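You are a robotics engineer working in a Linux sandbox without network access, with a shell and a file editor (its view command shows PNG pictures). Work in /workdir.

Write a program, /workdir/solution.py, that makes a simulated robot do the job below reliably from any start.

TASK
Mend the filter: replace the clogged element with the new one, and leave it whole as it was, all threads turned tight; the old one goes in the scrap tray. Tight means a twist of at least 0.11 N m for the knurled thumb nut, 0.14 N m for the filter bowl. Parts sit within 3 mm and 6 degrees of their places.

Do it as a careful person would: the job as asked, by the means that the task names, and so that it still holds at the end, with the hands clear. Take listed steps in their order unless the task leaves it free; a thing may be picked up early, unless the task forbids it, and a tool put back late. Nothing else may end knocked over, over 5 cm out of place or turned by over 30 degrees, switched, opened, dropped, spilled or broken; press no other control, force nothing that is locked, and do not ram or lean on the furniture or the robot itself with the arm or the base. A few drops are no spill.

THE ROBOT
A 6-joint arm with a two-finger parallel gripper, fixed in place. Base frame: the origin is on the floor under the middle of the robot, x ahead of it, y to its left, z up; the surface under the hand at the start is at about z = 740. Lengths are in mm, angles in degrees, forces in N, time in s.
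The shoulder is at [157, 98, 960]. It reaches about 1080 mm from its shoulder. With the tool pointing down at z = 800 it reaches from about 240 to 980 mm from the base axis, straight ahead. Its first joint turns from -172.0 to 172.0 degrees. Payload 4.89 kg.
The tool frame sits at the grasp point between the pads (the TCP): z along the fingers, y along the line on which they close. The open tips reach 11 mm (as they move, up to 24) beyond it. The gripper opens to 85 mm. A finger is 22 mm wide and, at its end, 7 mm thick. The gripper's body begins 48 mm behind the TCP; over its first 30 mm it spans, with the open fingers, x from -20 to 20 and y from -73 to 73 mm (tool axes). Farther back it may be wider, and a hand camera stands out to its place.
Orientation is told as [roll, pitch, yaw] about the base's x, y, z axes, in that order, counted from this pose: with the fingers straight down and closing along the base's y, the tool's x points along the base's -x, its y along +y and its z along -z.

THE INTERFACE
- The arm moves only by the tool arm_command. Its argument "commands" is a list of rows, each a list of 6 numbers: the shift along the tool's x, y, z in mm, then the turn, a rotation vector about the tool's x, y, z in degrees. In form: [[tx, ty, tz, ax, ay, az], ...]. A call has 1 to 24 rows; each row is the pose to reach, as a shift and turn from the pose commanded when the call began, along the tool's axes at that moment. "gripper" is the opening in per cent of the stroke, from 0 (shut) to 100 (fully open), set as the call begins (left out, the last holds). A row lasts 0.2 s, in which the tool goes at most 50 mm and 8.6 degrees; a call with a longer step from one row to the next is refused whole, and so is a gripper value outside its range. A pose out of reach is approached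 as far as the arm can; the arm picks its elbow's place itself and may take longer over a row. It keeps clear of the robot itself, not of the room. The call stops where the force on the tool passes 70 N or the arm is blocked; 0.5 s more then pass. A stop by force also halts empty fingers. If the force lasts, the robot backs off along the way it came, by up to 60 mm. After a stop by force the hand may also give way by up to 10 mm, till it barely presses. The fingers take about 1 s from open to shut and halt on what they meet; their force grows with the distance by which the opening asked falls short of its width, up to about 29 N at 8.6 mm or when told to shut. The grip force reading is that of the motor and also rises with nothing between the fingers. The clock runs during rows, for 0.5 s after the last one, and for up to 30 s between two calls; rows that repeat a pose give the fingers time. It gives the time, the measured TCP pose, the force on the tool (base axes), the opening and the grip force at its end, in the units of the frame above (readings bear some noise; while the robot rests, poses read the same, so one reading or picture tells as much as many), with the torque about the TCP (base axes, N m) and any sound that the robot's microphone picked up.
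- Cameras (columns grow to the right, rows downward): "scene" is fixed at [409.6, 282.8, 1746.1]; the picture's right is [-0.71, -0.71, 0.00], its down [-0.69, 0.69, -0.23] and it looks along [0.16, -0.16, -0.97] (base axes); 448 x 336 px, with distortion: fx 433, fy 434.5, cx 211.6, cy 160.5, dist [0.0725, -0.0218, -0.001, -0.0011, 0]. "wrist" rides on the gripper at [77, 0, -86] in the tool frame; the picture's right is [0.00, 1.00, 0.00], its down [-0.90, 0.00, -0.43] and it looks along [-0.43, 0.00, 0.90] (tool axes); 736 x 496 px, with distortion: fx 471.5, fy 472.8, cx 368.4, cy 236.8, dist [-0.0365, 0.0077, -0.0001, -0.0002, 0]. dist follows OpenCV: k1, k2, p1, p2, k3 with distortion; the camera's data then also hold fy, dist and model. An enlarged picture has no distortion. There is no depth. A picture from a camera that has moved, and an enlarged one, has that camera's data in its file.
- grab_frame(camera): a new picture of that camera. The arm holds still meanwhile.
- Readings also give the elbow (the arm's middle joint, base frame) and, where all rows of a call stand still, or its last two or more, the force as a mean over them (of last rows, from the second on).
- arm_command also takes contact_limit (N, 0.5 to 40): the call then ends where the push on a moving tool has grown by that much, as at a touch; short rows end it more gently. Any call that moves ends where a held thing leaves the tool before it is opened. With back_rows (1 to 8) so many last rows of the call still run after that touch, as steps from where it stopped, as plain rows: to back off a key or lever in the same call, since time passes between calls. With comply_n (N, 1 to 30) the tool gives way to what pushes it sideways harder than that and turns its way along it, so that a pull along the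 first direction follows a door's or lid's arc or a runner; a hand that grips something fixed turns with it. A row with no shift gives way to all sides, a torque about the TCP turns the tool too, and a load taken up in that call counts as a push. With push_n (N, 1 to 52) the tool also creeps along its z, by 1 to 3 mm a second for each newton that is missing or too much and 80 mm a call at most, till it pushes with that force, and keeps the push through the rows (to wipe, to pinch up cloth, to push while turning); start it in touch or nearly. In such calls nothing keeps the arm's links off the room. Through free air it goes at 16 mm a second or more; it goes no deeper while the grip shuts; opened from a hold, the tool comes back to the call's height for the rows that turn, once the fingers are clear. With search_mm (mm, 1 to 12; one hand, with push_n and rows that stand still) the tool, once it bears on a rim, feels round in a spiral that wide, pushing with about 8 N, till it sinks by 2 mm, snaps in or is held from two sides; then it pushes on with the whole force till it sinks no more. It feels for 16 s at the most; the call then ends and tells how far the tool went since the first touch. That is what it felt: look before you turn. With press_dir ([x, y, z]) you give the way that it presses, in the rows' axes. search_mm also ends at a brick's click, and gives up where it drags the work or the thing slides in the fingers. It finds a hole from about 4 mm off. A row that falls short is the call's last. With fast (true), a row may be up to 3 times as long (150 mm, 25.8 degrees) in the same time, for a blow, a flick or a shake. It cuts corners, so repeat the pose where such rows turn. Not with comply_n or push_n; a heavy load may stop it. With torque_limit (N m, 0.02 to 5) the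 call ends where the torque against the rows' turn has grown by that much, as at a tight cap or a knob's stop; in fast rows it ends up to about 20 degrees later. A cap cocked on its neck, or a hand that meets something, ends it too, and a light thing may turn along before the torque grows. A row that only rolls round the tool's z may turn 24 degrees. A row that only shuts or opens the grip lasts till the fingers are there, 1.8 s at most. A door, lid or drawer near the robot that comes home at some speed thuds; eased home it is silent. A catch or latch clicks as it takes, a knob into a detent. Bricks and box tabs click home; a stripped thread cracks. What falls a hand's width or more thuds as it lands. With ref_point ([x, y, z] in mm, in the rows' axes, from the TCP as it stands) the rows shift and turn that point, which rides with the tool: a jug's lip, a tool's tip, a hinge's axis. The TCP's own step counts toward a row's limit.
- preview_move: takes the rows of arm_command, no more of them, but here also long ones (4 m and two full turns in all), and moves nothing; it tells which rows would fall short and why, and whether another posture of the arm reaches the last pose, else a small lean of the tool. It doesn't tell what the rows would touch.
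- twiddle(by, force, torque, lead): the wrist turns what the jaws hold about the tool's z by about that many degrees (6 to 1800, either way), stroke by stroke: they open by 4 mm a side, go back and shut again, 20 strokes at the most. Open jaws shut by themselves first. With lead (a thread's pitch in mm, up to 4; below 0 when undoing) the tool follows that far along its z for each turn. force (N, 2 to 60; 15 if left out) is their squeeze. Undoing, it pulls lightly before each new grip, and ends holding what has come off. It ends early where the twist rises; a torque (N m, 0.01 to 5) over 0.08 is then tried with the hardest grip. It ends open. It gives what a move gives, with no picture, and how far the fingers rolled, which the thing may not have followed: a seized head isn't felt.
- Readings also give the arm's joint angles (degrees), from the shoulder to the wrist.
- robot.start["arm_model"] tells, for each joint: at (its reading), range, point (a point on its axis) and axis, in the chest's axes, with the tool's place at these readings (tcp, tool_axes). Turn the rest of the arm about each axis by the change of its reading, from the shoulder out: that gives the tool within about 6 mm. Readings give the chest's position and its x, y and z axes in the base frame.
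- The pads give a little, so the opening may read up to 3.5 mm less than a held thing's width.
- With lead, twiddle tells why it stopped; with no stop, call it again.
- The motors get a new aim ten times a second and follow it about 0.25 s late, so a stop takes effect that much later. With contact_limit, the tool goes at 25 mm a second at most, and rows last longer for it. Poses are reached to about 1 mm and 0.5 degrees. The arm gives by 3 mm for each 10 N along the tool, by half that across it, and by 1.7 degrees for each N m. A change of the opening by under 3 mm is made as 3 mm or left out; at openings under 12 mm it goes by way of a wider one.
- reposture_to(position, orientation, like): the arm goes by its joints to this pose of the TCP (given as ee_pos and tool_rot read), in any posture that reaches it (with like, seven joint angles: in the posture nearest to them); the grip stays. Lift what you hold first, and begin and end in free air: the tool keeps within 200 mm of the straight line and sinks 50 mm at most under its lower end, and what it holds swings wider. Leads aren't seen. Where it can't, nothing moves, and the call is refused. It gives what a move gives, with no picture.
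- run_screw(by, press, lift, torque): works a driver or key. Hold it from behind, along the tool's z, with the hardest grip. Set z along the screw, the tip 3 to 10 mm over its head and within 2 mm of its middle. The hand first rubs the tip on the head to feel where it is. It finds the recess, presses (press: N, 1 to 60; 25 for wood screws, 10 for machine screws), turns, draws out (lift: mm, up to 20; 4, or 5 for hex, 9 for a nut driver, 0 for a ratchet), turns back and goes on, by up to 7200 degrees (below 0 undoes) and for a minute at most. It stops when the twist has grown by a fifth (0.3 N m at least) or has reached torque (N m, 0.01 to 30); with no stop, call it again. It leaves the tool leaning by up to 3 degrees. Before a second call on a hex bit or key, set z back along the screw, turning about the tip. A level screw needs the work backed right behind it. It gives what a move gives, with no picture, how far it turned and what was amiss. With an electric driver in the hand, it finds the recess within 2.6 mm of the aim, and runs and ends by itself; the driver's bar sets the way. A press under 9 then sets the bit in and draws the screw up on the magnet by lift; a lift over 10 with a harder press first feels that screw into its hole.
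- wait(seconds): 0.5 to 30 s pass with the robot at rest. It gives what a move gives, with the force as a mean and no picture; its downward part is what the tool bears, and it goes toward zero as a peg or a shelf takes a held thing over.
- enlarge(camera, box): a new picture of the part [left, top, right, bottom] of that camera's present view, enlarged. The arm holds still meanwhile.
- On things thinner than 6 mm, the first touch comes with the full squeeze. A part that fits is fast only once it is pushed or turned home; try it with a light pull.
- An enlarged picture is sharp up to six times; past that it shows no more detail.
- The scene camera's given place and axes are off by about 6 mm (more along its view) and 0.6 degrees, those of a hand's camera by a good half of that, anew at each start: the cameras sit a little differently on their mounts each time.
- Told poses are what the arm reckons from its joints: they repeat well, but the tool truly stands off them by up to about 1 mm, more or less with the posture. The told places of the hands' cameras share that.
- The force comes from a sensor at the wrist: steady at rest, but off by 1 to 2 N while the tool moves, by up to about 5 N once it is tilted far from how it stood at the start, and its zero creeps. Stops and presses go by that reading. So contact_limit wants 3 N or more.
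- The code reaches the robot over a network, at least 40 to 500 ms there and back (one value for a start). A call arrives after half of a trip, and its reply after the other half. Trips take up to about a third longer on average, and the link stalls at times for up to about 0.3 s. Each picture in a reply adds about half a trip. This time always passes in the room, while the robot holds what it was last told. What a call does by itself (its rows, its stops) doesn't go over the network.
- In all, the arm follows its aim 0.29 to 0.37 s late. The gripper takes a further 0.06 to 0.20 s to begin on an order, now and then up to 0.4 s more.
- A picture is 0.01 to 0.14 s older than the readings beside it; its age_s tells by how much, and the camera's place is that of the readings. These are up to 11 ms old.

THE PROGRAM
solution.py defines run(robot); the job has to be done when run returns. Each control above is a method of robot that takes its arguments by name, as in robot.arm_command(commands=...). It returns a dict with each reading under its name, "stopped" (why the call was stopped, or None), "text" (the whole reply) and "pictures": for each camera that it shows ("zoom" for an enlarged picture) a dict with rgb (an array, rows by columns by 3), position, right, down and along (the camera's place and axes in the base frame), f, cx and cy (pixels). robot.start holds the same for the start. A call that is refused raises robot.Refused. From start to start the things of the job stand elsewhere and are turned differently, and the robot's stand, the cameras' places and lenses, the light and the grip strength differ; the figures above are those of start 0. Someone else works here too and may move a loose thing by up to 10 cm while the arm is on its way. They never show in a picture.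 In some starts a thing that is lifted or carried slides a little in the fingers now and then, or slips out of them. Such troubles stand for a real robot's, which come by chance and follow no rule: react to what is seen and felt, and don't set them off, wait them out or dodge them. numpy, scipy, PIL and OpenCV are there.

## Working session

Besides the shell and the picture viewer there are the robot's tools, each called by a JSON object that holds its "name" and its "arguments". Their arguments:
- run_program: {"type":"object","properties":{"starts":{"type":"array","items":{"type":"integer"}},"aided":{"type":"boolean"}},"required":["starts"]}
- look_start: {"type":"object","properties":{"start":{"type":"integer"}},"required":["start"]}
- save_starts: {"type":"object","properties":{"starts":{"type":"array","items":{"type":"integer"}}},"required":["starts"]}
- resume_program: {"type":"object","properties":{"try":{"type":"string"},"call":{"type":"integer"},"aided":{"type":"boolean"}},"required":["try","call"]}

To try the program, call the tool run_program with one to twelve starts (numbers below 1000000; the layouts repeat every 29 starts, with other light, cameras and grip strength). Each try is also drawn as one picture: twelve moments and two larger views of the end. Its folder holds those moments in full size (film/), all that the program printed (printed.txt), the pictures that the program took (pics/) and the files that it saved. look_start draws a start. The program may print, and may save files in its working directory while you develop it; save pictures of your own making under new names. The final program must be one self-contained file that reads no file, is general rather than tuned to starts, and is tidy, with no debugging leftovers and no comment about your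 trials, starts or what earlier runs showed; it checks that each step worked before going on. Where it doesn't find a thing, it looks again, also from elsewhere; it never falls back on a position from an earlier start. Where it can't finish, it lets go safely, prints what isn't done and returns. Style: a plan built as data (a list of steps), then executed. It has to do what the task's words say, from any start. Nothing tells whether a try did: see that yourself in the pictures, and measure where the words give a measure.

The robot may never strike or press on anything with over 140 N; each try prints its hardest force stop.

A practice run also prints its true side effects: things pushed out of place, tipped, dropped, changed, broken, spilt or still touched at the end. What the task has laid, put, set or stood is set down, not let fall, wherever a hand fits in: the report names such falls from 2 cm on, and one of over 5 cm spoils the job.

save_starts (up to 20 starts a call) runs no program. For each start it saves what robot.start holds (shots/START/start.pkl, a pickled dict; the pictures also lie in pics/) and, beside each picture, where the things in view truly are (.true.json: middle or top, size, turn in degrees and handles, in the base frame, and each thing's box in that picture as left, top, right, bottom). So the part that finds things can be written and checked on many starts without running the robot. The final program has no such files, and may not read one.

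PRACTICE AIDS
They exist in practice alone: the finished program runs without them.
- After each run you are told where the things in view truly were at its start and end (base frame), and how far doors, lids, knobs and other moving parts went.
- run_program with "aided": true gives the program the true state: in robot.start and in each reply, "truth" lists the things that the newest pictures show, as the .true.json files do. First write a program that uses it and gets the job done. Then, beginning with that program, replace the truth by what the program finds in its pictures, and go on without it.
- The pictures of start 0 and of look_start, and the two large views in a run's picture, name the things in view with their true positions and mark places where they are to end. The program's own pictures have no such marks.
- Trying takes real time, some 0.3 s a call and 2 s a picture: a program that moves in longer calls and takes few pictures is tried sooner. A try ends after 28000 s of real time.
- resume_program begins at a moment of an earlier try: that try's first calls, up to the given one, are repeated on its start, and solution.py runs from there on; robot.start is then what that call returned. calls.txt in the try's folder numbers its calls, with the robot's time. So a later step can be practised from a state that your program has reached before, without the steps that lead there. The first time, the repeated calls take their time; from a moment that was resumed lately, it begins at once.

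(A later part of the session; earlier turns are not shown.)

```bash
cd /workdir/dev; cat p0_head.py p1_arm.py p2_shapes.py
```

```text
"""Replace the clogged element of a bowl filter.

The filter comes apart from the top (guard, bowl, thumb nut, baffle, element) onto its
service board, and goes together again the other way round. Things are found by colour in
the hand camera's pictures and measured by laying the edges of simple solids over them.
PLAN, at the end, lists the steps. Lengths are in mm, angles in degrees.
"""
import itertools
from dataclasses import dataclass, field, replace

import cv2
import numpy as np
from scipy.spatial import ConvexHull
from scipy.spatial.transform import Rotation

TABLE = 740.0
UP = np.array([0.0, 0.0, 1.0])
TOOL_DOWN = np.diag([-1.0, 1.0, -1.0])


class Trouble(Exception):
    """A step did not work out."""


class Slipped(Trouble):
    """The part in the hand is no longer there."""


# ---------------------------------------------------------------- geometry

def turn(axes, degrees):
    return Rotation.from_euler(axes, degrees, degrees=True).as_matrix()


def spin(vector):
    return Rotation.from_rotvec(vector).as_matrix()


def tool_axes(yaw, pitch=0.0):
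    """Tool axes for a heading and a lean; a lean below zero lowers the hand camera."""
    return turn("yz", [pitch, yaw]) @ TOOL_DOWN


def at_height(point, z):
    return np.array([point[0], point[1], z], float)


def flat_distance(a, b):
    return float(np.hypot(a[0] - b[0], a[1] - b[1]))


def heading(vector):
    return float(np.degrees(np.arctan2(vector[1], vector[0])))


def wrap(angle):
    return (angle + 180.0) % 360.0 - 180.0


def unit(vector):
    return vector / np.maximum(np.linalg.norm(vector, axis=-1, keepdims=True), 1e-9)


def grid(*ranges):
    return np.array(list(itertools.product(*ranges)), float)


def steps_within(reach, step):
    return step * np.arange(-(reach // step), reach // step + 1)


@dataclass
class Pose:
    origin: np.ndarray
    axes: np.ndarray = field(default_factory=lambda: np.eye(3))

    def __call__(self, points):
        return self.origin + np.asarray(points, float) @ self.axes.T

    def __matmul__(self, other):
        return Pose(self(other.origin), self.axes @ other.axes)

    def local(self, points):
        return (np.asarray(points, float) - self.origin) @ self.axes

    @property
    def inverse(self):
        return Pose(-self.origin @ self.axes, self.axes.T)

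    @property
    def axis(self):
        return self.axes[:, 2]

    @property
    def tilt(self):
        return float(np.degrees(np.arccos(np.clip(self.axes[2, 2], -1, 1))))


# ---------------------------------------------------------------- the arm

STROKE = 85.0
GIVE = np.array([0.15, 0.15, 0.3])          # mm per newton, tool axes
MAX_ROWS = 24
EMPTY_STEP, CARRYING_STEP = 40.0, 15.0      # mm a row
WRIST_END = 160.0                           # how far the last joint is rolled either way
SWING_CENTRE = np.array([60.0, 0.0, 960.0])
WRIST_LINKS = (133.5, 100.0, 242.0)         # from the forearm to the TCP: sideways, onward, along the tool
ARM_REACH = 811.0                           # upper arm and forearm, nearly stretched


def tip_reach(opening):
    """How far the fingertips stand beyond the TCP."""
    return float(np.interp(opening, [0, 22, 28, 36, 46, 56, 70, 85],
                           [23.8, 24.1, 23.7, 23.0, 21.7, 19.8, 16.3, 11.0]))


def finger_boxes(opening):
    """The fingers and their links as boxes in the tool frame: the ranges of x, y and z."""
    tip, half = tip_reach(opening), opening / 2
    return [((-x, x), (side * inner, side * outer), (back, front))
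            for side in (-1, 1)
            for x, inner, outer, back, front in ((11, half, half + 8, tip - 19, tip),
                                                 (11, half, half + 15, tip - 38, tip - 19),
                                                 (18, half, half + 27, tip - 52, tip - 38),
                                                 (20, half + 4, min(half + 42, 73), -48, tip - 52))]


def hand_points(opening):
    """Points that fill the fingers, the gripper's body, its camera and the wrist, in the tool frame."""
    half = min(opening / 2 + 42, 73)
    boxes = finger_boxes(opening) + [((-20, 20), (-half, half), (-78, -48)), ((-38, 38), (-38, 38), (-150, -78)),
                                     ((55, 98), (-30, 30), (-110, -72)), ((-50, 50), (-50, 50), (-290, -150))]
    return np.vstack([grid(*(np.linspace(a, b, 2 + int(abs(b - a) / (8 if box[2][1] > -48 else 20))) for a, b in box))
                      for box in boxes])


def spare_reach(hand):
    """How much farther the arm could stretch than it has to for this pose."""
    sideways, onward, along = WRIST_LINKS
    wrist = hand([0, 0, -along]) - SWING_CENTRE
    swing = np.arctan2(wrist[1], wrist[0]) - np.arcsin(sideways / max(np.hypot(*wrist[:2]), sideways))
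    side = np.array([-np.sin(swing), np.cos(swing), 0.0])
    return ARM_REACH - float(np.linalg.norm(wrist - sideways * side - onward * unit(np.cross(hand.axis, side))))


@dataclass
class Aim:
    """A pose of the tool, as the moves take it."""
    point: np.ndarray
    yaw: float = 0.0
    pitch: float = 0.0

    @property
    def hand(self):
        return Pose(self.point, tool_axes(self.yaw, self.pitch))

    def at(self, z):
        return replace(self, point=at_height(self.point, z))

    def raised(self, rise):
        return self.at(self.point[2] + rise)

    def unlikeness(self, other):
        """Millimetres and degrees by which two poses differ, added up."""
        turns = abs(wrap(self.yaw - other.yaw)) + abs(self.pitch - other.pitch)
        return float(np.linalg.norm(self.point - other.point)) + turns

    def way_to(self, goal, step):
        """The poses on the straight way to another, one for each row, at most `step` mm apart."""
        shift, swing, lean = goal.point - self.point, goal.yaw - self.yaw, goal.pitch - self.pitch
        count = int(np.ceil(max(np.linalg.norm(shift) / step, np.hypot(swing, lean) / 7.6, 1)))
        return [Aim(self.point + share * shift, self.yaw + share * swing, self.pitch + share * lean)
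                for share in np.arange(1, count + 1) / count]

    def within_reach(self):
        """The same pose, drawn toward the robot if it has to be."""
        aim, inward = self, unit(at_height(SWING_CENTRE - self.point, 0))
        for _ in range(3):
            aim = replace(aim, point=aim.point + max(0.0, -spare_reach(aim.hand)) * inward)
        return aim


class Arm:
    """Absolute moves on top of arm_command, which takes steps from the commanded pose."""

    def __init__(self, robot):
        self.robot = robot
        self.reading = robot.start
        self.held_width = None
        self.tare()
        self.commanded = self.hand

    @property
    def hand(self):
        return Pose(np.array(self.reading["ee_pos"], float), turn("xyz", self.reading["tool_rot"]) @ TOOL_DOWN)

    @property
    def opening(self):
        return self.reading["gripper_width"]

    @property
    def raw_force(self):
        return np.array(self.reading.get("mean force", self.reading["contact_force"]), float)

    @property
    def force(self):
        return self.raw_force - self.zero

    @property
    def twist(self):
        return self.reading["torque"][2]

    @property
    def wrist(self):
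        return self.reading["joint angles"][-1]

    @property
    def aim(self):
        """The commanded pose; its heading counts on past half a turn, as the wrist joint does."""
        rough = self.reading["joint angles"][0] - self.wrist
        yaw = rough + wrap(heading(self.commanded.axes[:, 1]) - 90.0 - rough)
        along = turn("z", -yaw) @ self.commanded.axis
        return Aim(self.commanded.origin, yaw, float(np.degrees(np.arctan2(-along[0], -along[2]))))

    def yaw_for_wrist(self, point, wrist):
        """About which heading the tool has at `point` when the wrist joint stands at this angle."""
        swing = wrap(heading(point - SWING_CENTRE) - heading(self.hand.origin - SWING_CENTRE))
        return self.reading["joint angles"][0] + swing - wrist

    def tare(self):
        self.zero = self.raw_force

    def send(self, rows, opening=None, **options):
        """Run rows and keep track of the commanded pose. True if something stopped them."""
        if opening is not None:
            options["gripper"] = float(np.clip(100.0 * opening / STROKE, 0, 100))
            self.held_width = None if opening else self.held_width
        rows = np.array(rows, float)
        self.reading = self.robot.arm_command(commands=rows.tolist(), **options)
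        stopped, hand = self.reading["stopped"], self.hand
        asked = self.commanded @ Pose(rows[-1, :3], spin(np.radians(rows[-1, 3:])))
        load = self.force @ hand.axes
        loaded = np.linalg.norm(load) > 1.5 and hand.axis[2] < -0.99
        felt = hand(-GIVE * load * loaded)
        trust = 1.0 if stopped or "push_n" in options or np.linalg.norm(felt - asked.origin) > 3 else 0.5
        lag = Rotation.from_matrix(asked.axes.T @ hand.axes).as_rotvec()
        self.commanded = Pose(asked.origin + trust * (felt - asked.origin), asked.axes @ spin(trust * lag))
        if self.held_width and (self.opening < self.held_width - 6.0 or "left the tool" in (stopped or "")):
            self.held_width = None
            raise Slipped("it slipped out of the fingers")
        return bool(stopped)

    def follow(self, way, **options):
        """Go through poses, each as nearly as the reach allows. True if something stopped it."""
        for done in range(0, len(way), MAX_ROWS):
            rows = [self.commanded.inverse @ aim.within_reach().hand for aim in way[done:done + MAX_ROWS]]
            rows = [[*row.origin, *Rotation.from_matrix(row.axes).as_rotvec(degrees=True)] for row in rows]
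            if self.send(rows, **options):
                return True
        return False

    def move(self, goal, step=None, rest=0, **options):
        """Go straight to a pose, in rows of `step` mm, and stay for `rest` rows. True if something stopped it."""
        step = step or (CARRYING_STEP if self.held_width else EMPTY_STEP)
        return self.follow(self.aim.way_to(goal, step) + [goal] * rest, **options)

    def wriggle(self):
        """Press lightly downward and feel round till what is held sinks off the rim on which it bears."""
        self.send([[0] * 6] * 2, push_n=4.0, search_mm=3.0, press_dir=(-UP @ self.commanded.axes).tolist())

    def grip(self, opening):
        self.send([[0] * 6], opening=opening)

    def roll(self, degrees, lead=0.0, step=23.0, about=(0.0, 0.0), **options):
        """Turn about a line along the tool (above zero: anticlockwise from above), as on a thread."""
        about = at_height(about, 0)
        count = int(np.ceil(max(abs(degrees) / step, 1)))
        for done in range(0, count, MAX_ROWS - 1):
            angles = degrees / count * np.arange(1, min(count - done, MAX_ROWS - 1) + 1)
            rows = [[*(about - turn("z", -angle) @ about - lead * angle / 360 * UP), 0, 0, -angle] for angle in angles]
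            if self.send([[0] * 6] * ("opening" in options and not done) + rows, **options):
                return True
        return False


# ---------------------------------------------------------------- the things

def circle(radius, z, centre=(0.0, 0.0)):
    angle = np.linspace(0, 2 * np.pi, int(20 + 1.6 * radius), endpoint=False)
    cos, sin = np.cos(angle), np.sin(angle)
    return (np.stack([centre[0] + radius * cos, centre[1] + radius * sin, 0 * angle + z], 1),
            np.stack([-sin, cos, 0 * angle], 1))


def line(a, b, spacing):
    a, b = np.array(a, float), np.array(b, float)
    count = max(3, int(np.linalg.norm(b - a) / spacing))
    return a + np.outer((np.arange(count) + 0.5) / count, b - a), np.tile(unit(b - a), (count, 1))


@dataclass
class Tube:
    """A cylinder on the z axis; each end may have a round hole, the upper rim a bevel."""
    radius: float
    low: float
    high: float
    holes: tuple = (0.0, 0.0)
    bevel: float = 0.0
    clear: bool = False

    def edges(self, eye):
        shoulder = self.high - self.bevel
        curves = [circle(self.radius, self.low), circle(self.radius, shoulder)]
        if self.bevel:
            curves.append(circle(self.radius - self.bevel, self.high))
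        away = np.hypot(eye[0], eye[1])
        for hole, z, side in zip(self.holes, (self.low, self.high), (-1, 1)):
            if hole and side * (eye[2] - z) > 0.15 * away:
                curves.append(circle(hole, z))
        if away > 1.2 * self.radius:
            for side in (-1, 1):
                angle = np.arctan2(eye[1], eye[0]) + side * np.arccos(self.radius / away)
                x, y = self.radius * np.cos(angle), self.radius * np.sin(angle)
                curves.append(line((x, y, self.low), (x, y, shoulder), 3.0))
        return curves

    def distance(self, points):
        """Roughly how far points lie outside; below zero inside."""
        beside, above = np.hypot(points[..., 0], points[..., 1]) - self.radius, points[..., 2] - self.high
        return np.maximum.reduce([beside, above, self.low - points[..., 2], (beside + above + self.bevel) / 2])


@dataclass
class Block:
    """A box about the z axis, with rounded corners and round marks (x, y, radius) on top; or just its walls."""
    length: float
    width: float
    low: float
    high: float
    corner: float = 3.0
    marks: tuple = ()
    wall: float = np.inf
    clear: bool = False

    def edges(self, eye):
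        x, y, c = self.length / 2, self.width / 2, self.corner
        curves = [circle(radius, self.high, centre) for *centre, radius in self.marks]
        for z, side in itertools.product((self.low, self.high), (-1, 1)):
            curves += [line((c - x, side * y, z), (x - c, side * y, z), 3.0),
                       line((side * x, c - y, z), (side * x, y - c, z), 3.0)]
        return curves

    def beside(self, points):
        return (np.abs(points[..., :2]) - [self.length / 2, self.width / 2]).max(-1)

    def distance(self, points):
        beside, z = self.beside(points), points[..., 2]
        return np.maximum.reduce([beside, -beside - self.wall, self.low - z, z - self.high])


SIGHT_STEPS = np.array([1.0, 2.5, 5, 9, 14, 20, 28, 38, 50, 64, 80, 100, 125])


def visible_edges(shape, eye, screens=()):
    """Points and tangents of a shape's edges that can be seen from `eye`, all in its own frame."""
    curves = [curve for solid in shape for curve in solid.edges(eye)]
    points, tangents = (np.vstack(column) for column in zip(*curves))
    sight = points[:, None] + SIGHT_STEPS[:, None] * unit(eye - points)[:, None]
    seen = np.ones(len(points), bool)
    for solid in (*shape, *screens):
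        if not solid.clear:
            seen &= solid.distance(sight).min(1) > -0.1
    return points[seen], tangents[seen]


@dataclass(eq=False)
class Thing:
    """Something to be found. It is spotted by a patch of `colour`, `size` across, at `mark`.

    A colour is red and blue against green, and lightness, all as logarithms of their ratio
    to the table's; `tolerance` is how much each may differ.
    """
    name: str
    shape: tuple
    colour: tuple
    tolerance: tuple
    mark: tuple = (0, 0, 0)
    size: float = 0.0

    def attitudes(self):
        """The ways in which it may rest, each with the height of its origin."""
        return [(turn("z", yaw), 0.0) for yaw in range(-180, 180, 6)]


@dataclass(eq=False)
class Part(Thing):
    """A round part of the filter, with its origin in the middle of its foot."""
    seat: float = 0.0           # height of its foot over the table when it is fitted
    hold: float = 0.0           # height of the TCP over its foot when it is held
    pocket: tuple = ()          # its place on the board
    two_ended: bool = True      # either end may be the foot
    lead: float = 0.0           # its thread's pitch
    catch: float = 0.0          # how far above the seat its thread or snap begins to bear
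    tight: float = 0.0          # the least twist that counts as tight, N m

    @property
    def radius(self):
        return max(solid.radius for solid in self.shape)

    @property
    def height(self):
        return max(solid.high for solid in self.shape)

    @property
    def wall(self):
        """The height up to which it has its full width."""
        return max(solid.high - solid.bevel for solid in self.shape if solid.radius == self.radius)

    @property
    def body(self):
        """Points on its rims, and across its ends."""
        return np.vstack([rims(self.shape) * [scale, scale, 1] for scale in (0, 0.5, 1)])

    @property
    def middle(self):
        return self.height / 2 * UP

    @property
    def gape(self):
        """The opening with which the fingers go round it."""
        return 2 * self.radius + 14

    def ends(self, pose):
        """A pose, and the one in which the other end is the foot."""
        return [pose, pose @ Pose(self.height * UP, turn("y", 180))]

    def attitudes(self):
        headings = range(-90, 90 if self.two_ended else 270, 15)
        return [(np.eye(3), 0.0)] + [(turn("yz", [90, yaw]), self.radius) for yaw in headings]


POCKETS = {"guard": (-70, 40, 29.5), "bowl": (0, 40, 26), "baffle": (-70, -40, 19.5), "nut": (-5, -40, 12.5),
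           "front": (65, -40, 15.5), "rear": (65, 40, 15.5)}
POCKET_DEPTH = 2.0
BLUE = dict(colour=(-0.72, 0.57, -0.7), tolerance=(0.25, 0.16, 0.5))
ROD = Tube(3, 46, 112)
PORTS = Block(106, 18, 19, 37)
ELEMENT = dict(shape=(Tube(14, 0, 37.8, (8.8, 8.8)),), mark=(0, 0, 19), size=28, seat=56, hold=38)

TABLE_TOP = Thing("table", (), (0, 0, 0), (0.05, 0.05, 0.2))
SCREWS = tuple((x, y, 5.2) for x in (-54.3, 54.3) for y in (-39.3, 39.3))
HEAD = Thing("filter head", (Block(127.5, 97.4, 11, 12, 3, SCREWS), Block(60.5, 60.5, 12, 46, 4)),
             mark=(48, 0, 28), size=9, **BLUE)
BOARD = Thing("service board", (Block(220, 160, 0, 14, 9, tuple(POCKETS.values())),),
              (-0.43, 0.12, -0.48), (0.08, 0.05, 0.3), (0, 0, 14), 170)
TRAY = Thing("scrap tray", (Block(110, 110, 0, 25, 7),), (0.55, -0.48, -0.25), (0.12, 0.18, 0.35), (0, 0, 12), 110)
GUARD = Part("bowl guard", (Tube(28, 0, 84.2, (25, 6.8), 3),), (-0.045, 0.065, -0.62), (0.04, 0.04, 0.3),
             (0, 0, 42), 84,
             seat=46, hold=64, pocket=POCKETS["guard"], two_ended=False, catch=1.5)
BOWL = Part("filter bowl", (Tube(4.4, 78.8, 92.7, bevel=0.9), Tube(24.8, 0, 7.4, clear=True),
                            Tube(24.8, 7.4, 62.6, clear=True), Tube(23.2, 76.7, 76.8, clear=True)),
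            (-0.1, 0.08, -2.0), (0.25, 0.25, 0.5), (0, 0, 85), 10,
            seat=46, hold=66, pocket=POCKETS["nut"], two_ended=False, lead=1.5, catch=3.9, tight=0.14)
NUT = Part("thumb nut", (Tube(10.7, 1.2, 13, (3.8, 3.8)),), (0.2, -0.5, -0.7), (0.09, 0.15, 0.7), (0, 0, 8), 22,
           seat=105, hold=27, pocket=POCKETS["rear"], lead=1.0, catch=6.2, tight=0.11)
BAFFLE = Part("baffle", (Tube(17.9, 1.4, 11, (3.4, 3.4)),), mark=(0, 0, 8), size=36,
              seat=94, hold=26, pocket=POCKETS["baffle"], **BLUE)
OLD = Part("clogged element", colour=(0.23, -0.26, -1.15), tolerance=(0.1, 0.1, 0.55), **ELEMENT)
NEW = Part("new element", colour=(0.038, -0.044, 0.14), tolerance=(0.03, 0.028, 0.3),
           pocket=POCKETS["front"], **ELEMENT)
BOWL_RING = circle(24.2, 3.7)                       # the black ring round the clear bowl's mouth
LEAFLET_WIDTH = 420.0
LEAFLET_SIDE = ((0, 0), (195, 0), (96, 266))        # the corners of its stand: how far back, how high
FLOORS = {BOARD: 14.0, TRAY: 4.0, HEAD: 12.0}
TRAY_WALLS = replace(TRAY.shape[0], wall=4.0)


def rims(shape):
    return np.vstack([points for solid in shape for points, _ in solid.edges(np.zeros(3))])


def stacked(parts):
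    """The solids of parts that are fitted, in the head's frame."""
    return tuple(replace(solid, low=solid.low + part.seat, high=solid.high + part.seat)
                 for part in parts for solid in part.shape)
```

```bash
cd /workdir/dev; cat p3_vision.py
```

```text
# ---------------------------------------------------------------- seeing

MOUNT_SPREAD = np.array([3.0, 3.0, 3.0, 0.006, 0.006, 0.006])


def camera_pose(picture):
    return Pose(np.array(picture["position"], float),
                np.array([picture["right"], picture["down"], picture["along"]], float).T)


class View:
    """A picture with its camera; `mount` corrects how the camera sits (3 shifts, 3 turns)."""

    def __init__(self, picture, mount, hand, opening):
        self.told = camera_pose(picture)
        self.hand = hand
        self.set_mount(mount)
        self.focus = np.array([picture["f"], picture.get("fy", picture["f"])])
        self.centre = np.array([picture["cx"], picture["cy"]])
        self.lens = np.array(picture.get("dist", np.zeros(5)), float)
        self.rgb = cv2.GaussianBlur(picture["rgb"].astype(np.float32), (0, 0), 0.9)
        self.tone = np.sqrt(self.rgb + 8.0)
        dx, dy = (cv2.Sobel(self.tone, cv2.CV_32F, *order, scale=0.125) for order in ((1, 0), (0, 1)))
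        self.tensor = np.dstack([(dx * dx).sum(2), (dx * dy).sum(2), (dy * dy).sum(2)])
        self.noise = max(float(np.median(self.tensor[..., 0] + self.tensor[..., 2])), 1e-3)
        self.free = np.ones(self.rgb.shape[:2], np.uint8)
        for box in finger_boxes(opening):
            self.hide(hand(grid(*box)))

    def set_mount(self, mount):
        self.camera = Pose(self.told(mount[:3]), self.told.axes @ spin(mount[3:]))

    def hide(self, corners):
        hull = cv2.convexHull(self.pixels(corners).round().astype(np.int32))
        cv2.fillConvexPoly(self.free, hull, 0)
        cv2.polylines(self.free, [hull], True, 0, 9)

    def pixels(self, points):
        local = self.camera.local(points)
        flat = np.clip(local[..., :2] / np.maximum(local[..., 2:], 1.0), -1.5, 1.5)
        x, y = flat[..., 0], flat[..., 1]
        k1, k2, p1, p2, k3 = self.lens
        r = x * x + y * y
        scale = 1 + r * (k1 + r * (k2 + r * k3))
        bent = np.stack([x * scale + 2 * p1 * x * y + p2 * (r + 2 * x * x),
                         y * scale + p1 * (r + 2 * y * y) + 2 * p2 * x * y], -1)
        return bent * self.focus + self.centre

    def along_sight(self, point, z):
        """Where the line of sight through a point meets the height z."""
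        ray = point - self.camera.origin
        return self.camera.origin + ray * (z - self.camera.origin[2]) / ray[2]

    def scale_at(self, point):
        """Pixels per mm."""
        return self.focus[0] / max(self.camera.local(point)[2], 1.0)

    @staticmethod
    def sample(image, pixels):
        places = pixels.astype(np.float32).reshape(-1, pixels.shape[-2], 2)
        found = cv2.remap(image, places, None, cv2.INTER_LINEAR, borderMode=cv2.BORDER_CONSTANT)
        return found.reshape(pixels.shape[:-1] + image.shape[2:])

    def shows(self, points):
        pixels = self.pixels(points)
        inside = ((pixels > 3) & (pixels < np.array(self.free.shape[::-1]) - 4)).all(-1)
        return inside & (self.sample(self.free, pixels) > 0)

    def outline(self, shape, pose, screens=()):
        """Visible edge points, their pixels and normals there, and the share that is in the picture."""
        points, tangents = visible_edges(shape, pose.local(self.camera.origin), screens)
        points, tangents = pose(points), tangents @ pose.axes.T
        shown = self.shows(points)
        return points[shown], *self.curve(points[shown], tangents[shown]), float(shown.mean())

    def curve(self, points, tangents):
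        """The pixels of points on a curve, and its normals there."""
        pixels = self.pixels(points)
        return pixels, unit(self.pixels(points + 0.1 * tangents) - pixels)[:, ::-1] * [1, -1]

    def dark_line(self, points, tangents):
        """From 0 to 1: how much of a curve is darker than what lies on both sides of it."""
        pixels, normals = self.curve(points, tangents)
        across = self.scale_at(points.mean(0)) * np.array([-7, -1.5, 0, 1.5, 7])[:, None, None] * normals
        light = np.log(self.sample(self.rgb, pixels + across).mean(-1) + 6)
        darker = light[[0, -1]].min(0) - light[1:-1].min(0)
        shown = self.shows(points)
        return float((darker / 0.25).clip(0, 1) @ shown / max(shown.sum(), len(shown) / 2))

    def edge_support(self, pixels, normals, tensor):
        """From 0 to 1: how clearly an edge runs through each pixel across its normal."""
        xx, xy, yy = np.moveaxis(self.sample(tensor, pixels), -1, 0)
        nx, ny = normals.T
        across = nx * nx * xx + 2 * nx * ny * xy + ny * ny * yy
        return (across / (xx + yy + 4 * self.noise)).clip(0, 1) ** 2

    def nearest_edges(self, pixels, normals, reach):
        """Offset along each normal to the likeliest edge within reach, and its weight."""
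        steps = np.arange(-reach - 1.0, reach + 1.01, 0.5)
        tones = self.sample(self.tone, pixels[:, None] + steps[:, None] * normals[:, None])
        energy = ((tones[:, 2:] - tones[:, :-2]) ** 2).sum(2)
        steps = steps[1:-1]
        peaks = (energy[:, 1:-1] >= energy[:, :-2]) & (energy[:, 1:-1] > energy[:, 2:])
        merit = peaks * energy[:, 1:-1] ** 0.25 * np.exp(-0.7 * (steps[1:-1] / reach) ** 2)
        best = merit.argmax(1) + 1
        before, peak, after = (np.sqrt(energy[np.arange(len(best)), best + k]) for k in (-1, 0, 1))
        nudge = 0.25 * (before - after) / np.minimum(before - 2 * peak + after, -1e-9)
        weight = peaks.any(1) * peak ** 2 / (peak ** 2 + 8 * self.noise)
        return steps[best] + nudge.clip(-0.5, 0.5), weight

    def match(self, shape, pose, screens=()):
        """From 0 to 1: how well the shape's edges show in the picture."""
        _, pixels, normals, share = self.outline(shape, pose, screens)
        if share < 0.25:
            return 0.0
        return float(self.edge_support(pixels, normals, self.tensor).mean()) * min(1.0, share / 0.5)

    def likeness(self, thing, pixels, table_colour, slack=1):
        """From 0 to 1: how much these pixels have the thing's colour; `slack` allows more for the lighting."""
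        ratio = np.log((self.sample(self.rgb, pixels) + 6) / (table_colour + 6))
        colour = np.stack([ratio[..., 0] - ratio[..., 1], ratio[..., 2] - ratio[..., 1], ratio.mean(-1)], -1)
        unlike = (((colour - thing.colour) / thing.tolerance) ** 2 / [slack, slack, slack ** 2]).sum(-1)
        return np.exp(-unlike / 2).astype(np.float32) * self.sample(self.free, pixels)

    def plan(self, z, cells=200):
        """A level grid of points over what the picture shows, and its spacing."""
        middle = self.along_sight(self.camera([0, 0, 1]), z)
        spacing = 0.9 * np.linalg.norm(middle - self.camera.origin) / cells
        steps = spacing * np.arange(-cells, cells + 1)
        return middle + np.stack(np.broadcast_arrays(steps[:, None], steps, 0.0), -1), spacing

    def patches(self, thing, table_colour, edge):
        """Places behind the table's edge that have the colour of the thing's mark, the most distinct first."""
        plan, spacing = self.plan(TABLE + 20, 200 if thing.size < 50 else 70)
        likeness = self.likeness(thing, self.pixels(plan), table_colour) * (edge.local(plan)[..., 0] > 0)
        blur = thing.size / spacing / 3
        peaks = cv2.GaussianBlur(likeness, (0, 0), blur) - cv2.GaussianBlur(likeness, (0, 0), 3 * blur)
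        tops = (peaks >= cv2.dilate(peaks, np.ones((2 * int(2 * blur) + 1,) * 2))) & (peaks > 0.03)
        return plan[tops][np.argsort(-peaks[tops])]

    def scan(self, shape, poses, reach, step, screens=()):
        """Shift each pose over a grid (`reach` along its own axes); the three that suit the edges best."""
        shifts = grid(*(steps_within(most, step) for most in reach))
        blur = 0.3 * step * self.scale_at(poses[0].origin)
        tensor = cv2.GaussianBlur(self.tensor * self.free[..., None], (0, 0), blur)
        found = []
        for pose in poses:
            points, _, normals, share = self.outline(shape, pose, screens)
            if share > 0.2:
                some = slice(None, None, len(points) // 130 + 1)
                pixels = self.pixels(points[some] + (shifts @ pose.axes.T)[:, None])
                scores = self.edge_support(pixels, normals[some], tensor).mean(1)
                found.append((scores.max(), Pose(pose(shifts[scores.argmax()]), pose.axes)))
        return [pose for _, pose in sorted(found, key=lambda item: -item[0])[:3]]


def fit(shape, start, views, spread, reaches=(6, 4, 2.5, 2), screens=(), mount=None):
    """Move a shape till its edges lie on those of the pictures.

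    `spread` tells how far it may be from `start`: mm along and degrees about its own axes.
    If `mount` is given, the camera's mounting is fitted too, in place.
    """
    spread = np.r_[spread[:3], np.radians(spread[3:]), MOUNT_SPREAD * (mount is not None)]
    stiffness = np.diag(1 / np.maximum(spread, 1e-6) ** 2)
    pose, own = start, start.axes
    for reach in reaches:
        rows, gaps, weights = [], [], []
        for view in views:
            points, pixels, normals, _ = view.outline(shape, pose, screens)
            if len(points) < 8:
                continue
            gap, weight = view.nearest_edges(pixels, normals, reach)
            pull = np.stack([((view.pixels(points + 0.1 * axis) - pixels) * normals).sum(1) * 10
                             for axis in np.eye(3)], 1)
            camera = view.camera
            rows.append(np.hstack([pull @ own, np.cross(points - pose.origin, pull) @ own, -pull @ camera.axes,
                                   -np.cross(points - camera.origin, pull) @ camera.axes]))
            gaps.append(gap)
            weights.append(weight)
        if not rows:
            break
        rows, gaps, weights = np.vstack(rows), np.concatenate(gaps), np.concatenate(weights)
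        moved = np.r_[start.local(pose.origin), Rotation.from_matrix(own.T @ pose.axes).as_rotvec(),
                      np.zeros(6) if mount is None else mount]
        change = np.zeros(12)
        for tolerance in (reach, reach / 2, reach / 3, reach / 4):
            trusted = rows.T * (0.5 * weights / (1 + ((gaps - rows @ change) / tolerance) ** 2) ** 2)
            change = np.linalg.solve(trusted @ rows + stiffness, trusted @ gaps - stiffness @ moved)
        pose = Pose(pose.origin + own @ change[:3], spin(own @ change[3:6]) @ pose.axes)
        if mount is not None:
            mount += change[6:]
            for view in views:
                view.set_mount(mount)
    return pose
```

```bash
cd /workdir/dev; cat p4_bench.py p6_plan.py
```

```text
# ---------------------------------------------------------------- the bench

STILL = 0.3         # the least score at which a thing counts as being where it was
SEEN = 0.42         # the least score at which it counts as found elsewhere
SURE = 0.6          # the score above which nothing better is sought
LEVEL = (6, 6, 0, 0, 0, 6)


def spread_for(thing, pose):
    """How freely a thing that rests like this may be fitted."""
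    if not isinstance(thing, Part):
        return LEVEL
    return (6, 6, 0.3, 0.3, 0.3, 0) if pose.tilt < 45 else (0.5, 6, 6, 12, 1, 0)


def refit(part, pose, views):
    """Measure a loose part in several pictures at once; if it lies, they also tell which end is which."""
    if pose.tilt < 45:
        return fit(part.shape, pose, views, (3, 3, 1, 1, 1, 0))
    fits = [fit(part.shape, end, views, (2, 3, 3, 8, 5, 0)) for end in part.ends(pose)[:2 - part.two_ended]]
    return max(fits, key=lambda end: sum(view.match(part.shape, end) for view in views))


def straight_front(points):
    """The straight edge from which a field of points extends away from the robot, as a pose whose x leads in."""
    edges = []
    for axes in (turn("z", yaw) for yaw in range(-40, 41)):
        depth = points @ axes[:, 0]
        counts, bounds = np.histogram(depth, np.arange(depth.min() - 14, depth.max() + 16, 2))
        contrast = np.convolve(counts, [1] * 7 + [-2] * 7, "valid")
        edges.append((contrast.max(), Pose(axes @ [bounds[contrast.argmax() + 7], 0, TABLE], axes)))
    return max(edges, key=lambda edge: edge[0])[1]


def leaflet_faces(paper):
    """The planes that bound the leaflet's stand, from the points of the table that its paper hides."""
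    front = straight_front(paper)
    depth, sides, _ = front.local(paper).T
    sides = sides[np.abs(depth - 7) < 7]
    unseen = max(LEAFLET_WIDTH - np.ptp(sides), 0)
    corners = [(back - 5, side, up) for back, up in LEAFLET_SIDE
               for side in (sides.min() - unseen, sides.max() + unseen)]
    return ConvexHull(front(corners)).equations


def sight_line(point, eye):
    return point + np.outer(np.linspace(0, 1, 40), eye - point)


class Bench:
    """Where the things are, as far as the pictures have shown."""

    def __init__(self):
        self.places = {}
        self.fitted = [OLD, BAFFLE, NUT, BOWL, GUARD]
        self.mirages = []       # places where a lost part seemed to be, but was not
        self.table_colour = None
        self.edge = Pose(TABLE * UP)
        self.leaflet = np.array([[0.0, 0.0, 0.0, np.inf]])

    def areas(self, thing, views):
        """The points of the table's plane at which the pictures show large areas of a thing's colour."""
        points = []
        for view in views:
            plan, spacing = view.plan(TABLE)
            alike = cv2.blur(view.likeness(thing, view.pixels(plan), self.table_colour), (3, 3)) > 0.5
            _, labels, stats, _ = cv2.connectedComponentsWithStats(alike.astype(np.uint8))
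            points.append(plan[alike & (stats[labels, cv2.CC_STAT_AREA] * spacing ** 2 > 3500)])
        return np.vstack(points)

    def take_in(self, views):
        """Learn the table's colour round the board and the tray, its front edge, and where the white leaflet stands."""
        bare = np.vstack([self.places[thing](circle(0.5 * thing.size + 60, 0)[0]) for thing in (BOARD, TRAY)])
        self.table_colour = np.median(np.vstack([view.sample(view.rgb, view.pixels(bare))[view.shows(bare)]
                                                 for view in views]), 0)
        self.edge = straight_front(self.areas(TABLE_TOP, views))
        paper = self.areas(NEW, views)
        if len(paper):
            self.leaflet = leaflet_faces(paper)

    def off_leaflet(self, points):
        return (points @ self.leaflet[:, :3].T + self.leaflet[:, 3]).max(-1)

    def seat_of(self, part):
        return self.places[HEAD] @ Pose(part.seat * UP)

    def ground(self, points, margin=0.0):
        """The height of the table under each point, or of what lies flat on it within the margin."""
        heights = np.full(len(points), TABLE)
        for thing in FLOORS.keys() & self.places.keys():
            heights[thing.shape[0].beside(self.places[thing].local(points)) < margin] = TABLE + FLOORS[thing]
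        return heights

    def resting(self, point, part):
        """Where a part's foot would be if it stood over this point."""
        spot = self.places[BOARD].local(point)
        sunk = any(flat_distance(spot, pocket) < pocket[2] - part.radius + 1.0 for pocket in POCKETS.values())
        return at_height(point, self.ground(point[None])[0] - POCKET_DEPTH * sunk)

    def score(self, thing, pose, view):
        """From 0 to 1: how well edges and colour agree with the thing being there.

        Its colour should stand out from what is round it, or at least be its own colour in some shade.
        """
        if thing is HEAD:
            return view.match(thing.shape, pose, stacked(self.fitted))
        edges = view.match(thing.shape, pose)
        if thing is BOWL and pose.tilt > 45:
            points, tangents = BOWL_RING
            return float(np.sqrt(edges * view.dark_line(pose(points), tangents @ pose.axes.T)))
        rim = cv2.convexHull(view.pixels(pose(rims(thing.shape[:1]))).astype(np.float32))[:, 0]
        middle = (rim.min(0) + rim.max(0)) / 2
        inside, outside, shaded = (
            view.likeness(thing, middle + scale * (rim - middle), self.table_colour, slack).mean()
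            for scale, slack in ((0.8, 1), (1.5, 1), (0.8, 3)))
        return edges * float(max(min((inside - outside) / 0.25, 1), 0.8 * min(shaded / 0.35, 1)))

    def settle(self, thing, guesses, view, reach):
        """The best fit within reach of some guessed poses, and its score."""
        screens = stacked(self.fitted) if thing is HEAD else ()
        found = [(0.0, guesses[0])]
        for standing in (True, False):
            alike = [pose for pose in guesses if (pose.tilt < 45) == standing]
            if alike:
                box = (reach, reach, 0) if standing else (0, reach, reach)
                for start in view.scan(thing.shape, alike, box, reach / 5, screens):
                    pose = fit(thing.shape, start, [view], spread_for(thing, start), screens=screens)
                    found.append((self.score(thing, pose, view), pose))
        return max(found, key=lambda item: item[0])

    def guesses_at(self, thing, patch, view):
        """The poses in which the thing would show its mark at this patch."""
        floors = {TABLE}
        if isinstance(thing, Part):
            floors = set(self.ground(patch + grid((-15, 0, 15), (-15, 0, 15), (0,))))
            for other in self.loose_parts():
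                top = self.places[other](other.height * UP)
                if other.radius > thing.radius and flat_distance(view.along_sight(patch, top[2]), top) < other.radius:
                    floors.add(top[2])
        return [Pose(view.along_sight(patch, floor + rest + (axes @ thing.mark)[2]) - axes @ thing.mark, axes)
                for floor in floors for axes, rest in thing.attitudes()]

    def likelihood(self, thing, pose):
        """A part is less likely where it would stick in something else, or where it has been sought in vain."""
        if not isinstance(thing, Part):
            return 1.0
        middle = pose(thing.middle)
        in_vain = any(flat_distance(middle, mirage) < 25 for mirage in self.mirages)
        return (0.6 if in_vain else 1.0) * (0.6 if self.room(middle[None], thing) < 0 else 1.0)

    def search(self, thing, view):
        """Look for a thing all over a picture: the score and pose of what is most like it."""
        patches = [patch for patch in view.patches(thing, self.table_colour, self.edge)
                   if self.off_leaflet(sight_line(patch, view.camera.origin)).min() > 0
                   and spare_reach(Aim(patch).hand) > -150][:2 if thing.size > 100 else 7]
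        found = [self.settle(thing, self.guesses_at(thing, patch, view), view, np.clip(0.3 * thing.size, 10, 36))
                 for patch in patches]
        found += [self.settle(thing, [pose], view, 5.0) for score, pose in found if STILL / 2 < score < SURE]
        return max(((score * self.likelihood(thing, pose), pose) for score, pose in found),
                   key=lambda item: item[0], default=(0.0, None))

    def sight(self, thing, view, least=STILL):
        """Update a thing's place from a picture: where it was last, else anywhere. True if it shows."""
        score, pose = self.settle(thing, [self.places[thing]], view, 5.0) if thing in self.places else (0.0, None)
        if score < SURE:
            other_score, other_pose = self.search(thing, view)
            if other_score > max(score + 0.08, SEEN):
                score, pose = other_score, other_pose
        if score >= least:
            self.places[thing] = pose
        return score >= least

    def loose_parts(self):
        return [thing for thing in self.places if isinstance(thing, Part)]

    def room(self, points, ignored):
        """How near points come to anything. Fingers work close to the ground, so height over it counts more."""
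        gaps = [6.0 + 4.0 * (points[:, 2] - self.ground(points, 2.0)), self.off_leaflet(points)]
        upright = {HEAD: (HEAD.shape[1], ROD, PORTS, *stacked(self.fitted)), TRAY: (TRAY_WALLS,), BOARD: ()}
        for thing, pose in self.places.items():
            if thing is not ignored:
                gaps += [solid.distance(pose.local(points)) for solid in upright.get(thing, thing.shape)]
        return float(np.min(gaps))

    def open_table(self):
        """Places on the table beyond the tray, in line with the filter and behind that."""
        head, tray = self.places[HEAD].origin, self.places[TRAY].origin
        away = np.sign(tray[1] - head[1])
        return [np.array([head[0] + back, tray[1] + away * along, TABLE])
                for back in (0, 90) for along in (150, 250, 350)]

    def spots(self, part):
        """Where a part might be stood: first the board's pockets on whose rims it would not perch, its own foremost."""
        pockets = sorted(POCKETS.values(), key=lambda pocket: (pocket != part.pocket, pocket[2]))
        pockets = [pocket for pocket in pockets if abs(pocket[2] - part.radius - 0.25) > 1.0]
        return [self.resting(self.places[BOARD](at_height(pocket, 0)), part) for pocket in pockets] + self.open_table()


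# ---------------------------------------------------------------- the plan

PLAN = [
    ("look over the bench", Job.survey),
    ("measure the filter", Job.measure_filter),
    ("stand the new element ready", Job.make_ready, NEW),
    ("pull off the guard", Job.park, GUARD),
    ("unscrew the bowl", Job.park, BOWL),
    ("unscrew the thumb nut", Job.park, NUT),
    ("lift off the baffle", Job.park, BAFFLE),
    ("put the clogged element in the scrap tray", Job.scrap, OLD),
    ("fit the new element", Job.put_on, NEW),
    ("fit the baffle", Job.put_on, BAFFLE),
    ("screw the thumb nut tight", Job.put_on, NUT),
    ("screw the bowl tight", Job.put_on, BOWL),
    ("push the guard home", Job.put_on, GUARD),
    ("take the hand away", Job.withdraw),
]
ATTEMPTS = 7


def carry_out(job, name, action, *arguments):
    """Try a step till it works. False if it never does."""
    trouble = None
    for _ in range(ATTEMPTS):
        try:
            if trouble:
                job.recover(trouble, *arguments)
            action(job, *arguments)
            return True
        except (Trouble, job.robot.Refused) as error:
            trouble = error
            print(f"{name}: {error}")
    return False


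def run(robot):
    job = Job(robot)
    for index, step in enumerate(PLAN):
        if not carry_out(job, *step):
            carry_out(job, "let go safely", Job.give_up)
            print("Not done:", "; ".join(name for name, *_ in PLAN[index:]))
            return
    print("The filter is mended.")
```

```bash
cd /workdir/dev; sed -n 1,330p p5_job.py
```

```text
# ---------------------------------------------------------------- the work

CRUISE = TABLE + 177            # with the TCP at this height the empty hand passes over everything
LOW = TABLE + 36                # a part is carried no lower than this
MOST_LEAN = 60.0                # how far the tool may lean to stand a part up
BERTH = 20.0                    # how wide a berth a carried part gives to other things
AMPLE = 10.0                    # room beyond this does not count in choosing a pose
YAWS = np.arange(-150.0, 151.0, 10.0)
LOOKOUTS = [Aim(np.array([x, y, z], float), yaw, 5) for x, y, z, yaw in (
    (620, 30, 1130, 0), (620, 400, 1130, 0), (720, 230, 1130, 0), (480, 230, 1130, 0), (600, 560, 1100, 40),
    (640, -200, 1130, -30), (700, 330, 1060, 90), (740, 60, 1060, -90))]


class Job:
    def __init__(self, robot):
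        self.robot = robot
        self.arm = Arm(robot)
        self.bench = Bench()
        self.mount = np.zeros(6)
        self.hand_from_camera = camera_pose(robot.start["pictures"]["wrist"]).inverse @ self.arm.hand
        self.held = None        # the part in the fingers,
        self.grasp = None       # its pose in the tool frame,
        self.spun = 0.0         # and its heading less the tool's
        self.plain = True       # whether the last look has shown plainly how it is held
        self.doubted = False    # whether it has failed to go on as it is held
        self.balked = []        # the poses in which the fingers have failed to get hold of a loose part

    # -- getting about and looking

    def go(self, aim, **options):
        if self.arm.move(aim, **options):
            raise Trouble("the arm was stopped on its way")

    def feel(self, aim, step=1.5, limit=3.0):
        """Move slowly to a pose. True if something was touched on the way."""
        return self.arm.move(aim, step=step, contact_limit=limit)

    def travel(self, aim, opening=None):
        """Go to a pose over whatever is in the way, and come down on it with care."""
        here = self.arm.aim
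        if flat_distance(here.point, aim.point) > 15 or max(abs(here.yaw - aim.yaw), abs(here.pitch - aim.pitch)) > 8:
            if self.held:
                self.carry(aim)
            else:
                self.rise()
                if aim.point[2] < CRUISE:
                    self.go(aim.at(CRUISE), opening=opening)
        sinking = aim.point[2] < min(self.arm.aim.point[2], CRUISE) - 12
        self.go(aim, rest=1, opening=opening, **{"contact_limit": 12.0} if sinking else {})
        self.arm.tare()

    def carry(self, aim):
        """Take the held part over a pose, rising as late and sinking as early as what stands about allows."""
        here = self.arm.aim
        load = np.vstack([hand_points(self.arm.opening), self.grasp(self.held.body)])

        def least_height(stage):
            stage = stage.raised(LOW - stage.hand(load)[:, 2].min())
            while (stage.point[2] < CRUISE + self.held.hold
                   and self.bench.room(stage.within_reach().hand(load), None) < BERTH):
                stage = stage.raised(8)
            return stage.point[2]

        stages = [here] + here.way_to(aim.at(here.point[2]), CARRYING_STEP)
        needed = np.array([here.point[2], *map(least_height, stages), aim.point[2]])
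        heights = np.minimum(np.maximum.accumulate(needed), np.maximum.accumulate(needed[::-1])[::-1])
        way = [here]
        for stage, z in zip(stages, heights[1:]):
            way += way[-1].way_to(stage.at(z), 1.2 * CARRYING_STEP)
        if self.arm.follow(way[1:]):
            raise Trouble("the arm was stopped on its way")

    def rise(self):
        """Take the empty hand straight up to cruising height, or lift a held part gently off what it rests on."""
        here = self.arm.aim
        if not self.held:
            if here.point[2] < CRUISE - 2:
                self.arm.move(here.at(CRUISE), step=12)
        elif self.feel(here.raised(20), 1.5, 13.0):
            self.let_go()
            raise Trouble("the part in the hand is held fast")

    def look(self):
        """A picture from the hand. What is held is measured in it, and then left out of it."""
        picture = self.robot.grab_frame(camera="wrist")["pictures"]["wrist"]
        view = View(picture, self.mount, camera_pose(picture) @ self.hand_from_camera, self.arm.opening)
        if self.held:
            self.measure_grasp(view)
            view.hide((view.hand @ self.grasp)(rims(self.held.shape)))
        return view

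    def find(self, thing, last=None):
        """Look for a thing from above its last place, and then from all round the bench."""
        near = [Aim(at_height(last.origin, z), yaw) for z, yaw in ((950, 0), (1040, 70), (1040, -70))] if last else []
        best = (SEEN - 0.05, None)
        for aim in near + LOOKOUTS:
            self.travel(aim, None if self.held else STROKE)
            best = max(best, self.bench.search(thing, self.look()), key=lambda item: item[0])
            if best[0] > 0.52:
                break
        if best[1] is None:
            raise Trouble(f"the {thing.name} is nowhere to be seen")
        self.bench.places[thing] = best[1]

    def line_up(self, thing, aim_for, opening=None):
        """Go to the pose that `aim_for` gives for a thing, till a look from there shows it unmoved."""
        for _ in range(5):
            aim = aim_for()
            self.travel(aim, opening)
            view = self.look()
            if not self.bench.sight(thing, view):
                if isinstance(thing, Part):
                    self.bench.mirages.append(self.bench.places[thing](thing.middle))
                self.find(thing, self.bench.places[thing])
                continue
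            for part in self.bench.loose_parts():
                if part is not thing and view.shows(self.bench.places[part](rims(part.shape))).mean() > 0.6:
                    self.bench.sight(part, view, SURE)
            if flat_distance(aim_for().point, aim.point) < 8:
                return view
        raise Trouble(f"the {thing.name} cannot be kept in sight")

    def look_over(self, thing):
        self.line_up(thing, lambda: Aim(at_height(self.bench.places[thing].origin + [25, 0, 0], TABLE + 220)), STROKE)

    def openness(self, aim, part):
        """Up to 1: how free the camera's view of a loose part is from this pose."""
        eye = aim.within_reach().hand(self.hand_from_camera.inverse.origin)
        top = self.bench.places[part](part.middle) + 8 * UP
        return min(self.bench.room(sight_line(top, eye), part) / part.radius, 1.0)

    def vantage(self, part):
        """A pose high over a loose part from which the least is in the way."""
        point = at_height(self.bench.places[part](part.middle), CRUISE)
        aims = [Aim(point, yaw) for yaw in (0, 60, -60, 120, -120)]
        aims = [aim for aim in aims if self.bench.room(aim.within_reach().hand(hand_points(STROKE)), part) > AMPLE]
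        return max(aims, key=lambda aim: self.openness(aim, part), default=Aim(point).raised(60))

    def merit(self, aim, part, opening=None):
        """How good a pose is for taking or leaving a part: by its room, its reach and a straight wrist."""
        openings = (part.gape, 2 * part.radius) if opening is None else (opening,)
        room = self.bench.room(aim.hand(np.vstack([hand_points(width) for width in openings])), part)
        reach = min(spare_reach(aim.hand) + 4, spare_reach(aim.at(CRUISE).hand) + 50)
        wrist = abs(self.arm.yaw_for_wrist(aim.point, 0) - aim.yaw)
        return min(room, reach, WRIST_END - wrist, AMPLE) - abs(aim.yaw) / 100

    # -- holding

    def close_on(self, part, pose, aim):
        """Shut the fingers on a part that is at `pose`."""
        self.arm.grip(0)
        if not -3.5 < self.arm.opening - 2 * part.radius < 2.0:
            self.arm.grip(part.gape)
            raise Trouble(f"the fingers did not close squarely on the {part.name}")
        self.note_held(part, pose, aim)

    def note_held(self, part, pose, aim):
        inside = aim.hand.inverse @ pose
        lean = np.degrees(np.arctan2(inside.axis[0], inside.axis[2]))
        self.held, self.grasp = part, Pose(inside.origin * [1, 0, 1], turn("y", lean))
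        self.spun = heading(pose.axes[:, 1]) - 90.0 - aim.yaw
        self.plain, self.doubted = True, False
        self.arm.held_width = self.arm.opening
        self.bench.places.pop(part, None)

    def held_pose(self):
        return self.arm.hand @ self.grasp @ Pose(0 * UP, turn("z", self.spun))

    def let_go(self):
        part, pose = self.held, self.held_pose()
        self.arm.grip(part.gape)
        self.held = None
        return pose

    def measure_grasp(self, view):
        """See how the held part sits in the fingers: it may have slid along its axis, or even swung."""
        shape, before = self.held.shape, view.hand @ self.grasp
        starts = view.scan(shape, [before @ Pose(-6 * UP)], (0, 0, 8), 0.5) or [before]
        pose = fit(shape, starts[0], [view], (0.1, 0.3, 3, 0, 0, 0), (3, 2, 2))
        pinch = Pose(view.hand([0, 0, 12]), view.hand.axes)
        turned = [pinch @ Pose(0 * UP, turn("y", angle)) @ pinch.inverse @ before for angle in steps_within(40, 4)]
        for reach, spread in (((9, 0, 15), (3, 0.3, 3, 0.2, 5, 0)), ((12, 3, 33), (3, 3, 3, 5, 5, 0))):
            starts = [pose] + view.scan(shape, turned, reach, reach[2] / 15)
            swung = max((fit(shape, start, [view], spread, (4, 3, 2, 2)) for start in starts),
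                        key=lambda fitted: view.match(shape, fitted))
            if view.match(shape, swung) > view.match(shape, pose) + 0.12:
                pose = swung
            self.plain = view.match(shape, pose) > SEEN
            if self.plain:
                break
        self.grasp = view.hand.inverse @ pose

    @property
    def lean(self):
        """How far the tool has to lean for the held part to be upright."""
        return float(np.degrees(np.arctan2(self.grasp.axis[0], -self.grasp.axis[2])))

    def aim_to_stand(self, foot, yaw):
        if abs(self.lean) > MOST_LEAN:
            raise Trouble(f"the {self.held.name} has swung round in the fingers")
        return Aim(foot - tool_axes(yaw, self.lean) @ self.grasp.origin, yaw, self.lean)

    def grasps(self, part, pose):
        """The poses in which the fingers might take a loose part, each with the part's pose as it is meant.

        One that lies is best taken aslant from its top, so that it can be stood up; or else about its middle.
        """
        if pose.tilt < 45:
            return [(Aim(pose.origin + part.hold * UP, yaw), pose) for yaw in YAWS]
        neck = max(part.height - 18, min(part.height, 15))
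        ways = [(end, neck, pitch, about) for end in part.ends(pose)[:1 + part.two_ended]
                for pitch, about in ((-40, 180), (50, 0))]
        ways += [(pose, *way) for way in itertools.product(part.wall / 2 + np.array([0, -8, 8]),
                                                           (0, -20, 25), (0, 180))]
        options = []
        for end, along, pitch, about in ways:
            yaw = wrap(heading(end.axis) + about)
            depth = np.clip(part.radius - 8, 6, 20 if abs(pitch) > 30 else 12)
            aim = Aim(end(along * UP) - tool_axes(yaw, pitch)[:, 2] * (tip_reach(2 * part.radius) - depth), yaw, pitch)
            options += [(aim.raised(rise), end) for rise in (0, 3)]
        return options

    def hover(self, aim, part):
        """The pose above a grasp from which the hand has its last look."""
        top = self.bench.places[part](rims(part.shape))[:, 2].max()
        return aim.at(max(aim.point[2], top + 10) + 30)

    def best_grasp(self, part):
        def worth(option):
            aim, pose = option
            uprighting = -aim.hand.axis @ pose.axis > np.cos(np.radians(MOST_LEAN))
            failures = sum(aim.unlikeness(other) < 25 for other in self.balked)
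            return (min(self.merit(aim, part), AMPLE if uprighting else 2.0) - 8 * failures
                    + 2 * max(self.openness(self.hover(aim, part), part), 0))

        return max(self.grasps(part, self.bench.places[part]), key=worth)

    def drag(self, part):
        """Press the shut fingers on top of a hemmed-in part, and roll or slide it to where there is more room."""
        pose = self.bench.places[part]
        lying = pose.tilt > 45

        def promise(way):
            there = Pose(pose.origin + 25 * way, pose.axes)
            path = self.bench.room(np.vstack([there(part.body), there(part.body) - 12 * way]) + 3 * UP, part)
            inland = self.bench.edge.local(there(part.middle))[0] - 40
            return min(path, inland, 5) + max(self.merit(aim, part) for aim, _ in self.grasps(part, there))

        way = max((turn("z", heading(pose.axis) + angle)[:, 0] for angle in range(90, 450, 180 if lying else 45)),
                  key=promise)
        top = pose(part.wall / 2 * UP) + part.radius * UP - 5 * way if lying else pose(part.height * UP)
        aim = max((Aim(top - tip_reach(0) * tool_axes(yaw, pitch)[:, 2], yaw, pitch)
                   for yaw in YAWS for pitch in (0, 20)), key=lambda aim: self.merit(aim, part, 0) - aim.pitch / 5)
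        if self.merit(aim, part, 0) < -3:
            self.bench.mirages.append(pose(part.middle))
            raise Trouble(f"the {part.name} cannot be got at")
        self.travel(aim.raised(20), 0)
        if not self.feel(aim.raised(-8)):
            self.bench.mirages.append(pose(part.middle))
            raise Trouble(f"the {part.name} is not where it seemed to be")
        self.go(replace(self.arm.aim, point=self.arm.aim.point + 24 * way), step=3, push_n=4.0)
        self.go(self.arm.aim.raised(15), step=5)
        self.balked = []
        self.find(part, pose)

    def make_room(self, part):
        """Get a good look at a loose part, and drag one that is low or lies out of a tight place."""
        for _ in range(5):
            view = self.line_up(part, lambda: self.vantage(part), STROKE)
            tall = self.bench.places[part].tilt < 45 and part.height > 2 * part.radius
            if tall or (len(self.balked) < 2 and self.merit(self.best_grasp(part)[0], part) > -0.5):
                return view
            self.drag(part)
        raise Trouble(f"the {part.name} is hemmed in")

    def approach(self, part):
        """Bring the open hand over a loose part and measure that closely. Gives the grasp to be made."""
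        places = self.bench.places
        views = [self.make_room(part)]
        for _ in range(3):
            meant, pose = self.best_grasp(part)
            self.travel(self.hover(meant, part), part.gape + 10)
            if self.openness(self.arm.aim, part) < 0.5:
                return meant, pose
            views.append(self.look())
            seen = self.bench.sight(part, views[-1], STILL / 2)
            if not seen or flat_distance(pose(part.middle), places[part](part.middle)) > 10:
                break
            places[part] = refit(part, places[part], views)
            aim, pose = min(self.grasps(part, places[part]), key=lambda option: option[0].unlikeness(meant))
            if aim.unlikeness(meant) < 30:
                return aim, pose
        self.balked.append(meant)
        raise Trouble(f"the {part.name} is no longer where it was")

    def pick_up(self, part):
        """Take a loose part, whether it stands or lies."""
        aim, pose = self.approach(part)
        self.balked.append(aim)
        self.go(aim.at(self.arm.aim.point[2] - 8), opening=part.gape)
        if self.feel(aim, 3.0) and self.arm.hand.origin[2] > aim.point[2] + 4:
            raise Trouble(f"the hand met something on its way to the {part.name}")
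        self.close_on(part, pose, replace(aim, point=self.arm.hand.origin))
        self.balked, self.bench.mirages = [], []
        self.go(self.arm.aim.raised(25), step=8)

    def lower_onto(self, aim, slack):
        """Lower the held part till it bears. True if it does so at `aim`, or at most `slack` higher."""
        highest = (aim.hand @ self.grasp).origin[2] + slack
        early = self.arm.aim.point[2] > aim.point[2] + 7 and self.feel(aim.raised(7), 2.5)
        if not (early or self.feel(aim.raised(-6), 1.0)):
            raise Trouble(f"the {self.held.name} finds nothing to rest on")
        if self.held_pose().origin[2] > highest:
            self.look()
        return self.held_pose().origin[2] <= highest

    def overhang(self, aim):
        """How far the fingers reach below the held part in this pose."""
        part, fingers = (aim.hand(points)[:, 2].min()
                         for points in (self.grasp(self.held.body), hand_points(self.arm.opening)))
        return max(part - fingers, 0.0)

    def leave(self, aim_for):
        """Rest the held part at the pose that `aim_for` gives, let it go and see where it is."""
        part = self.held
        self.travel(aim_for().raised(24 + self.overhang(aim_for())))
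        self.look()
        aim = aim_for()
```

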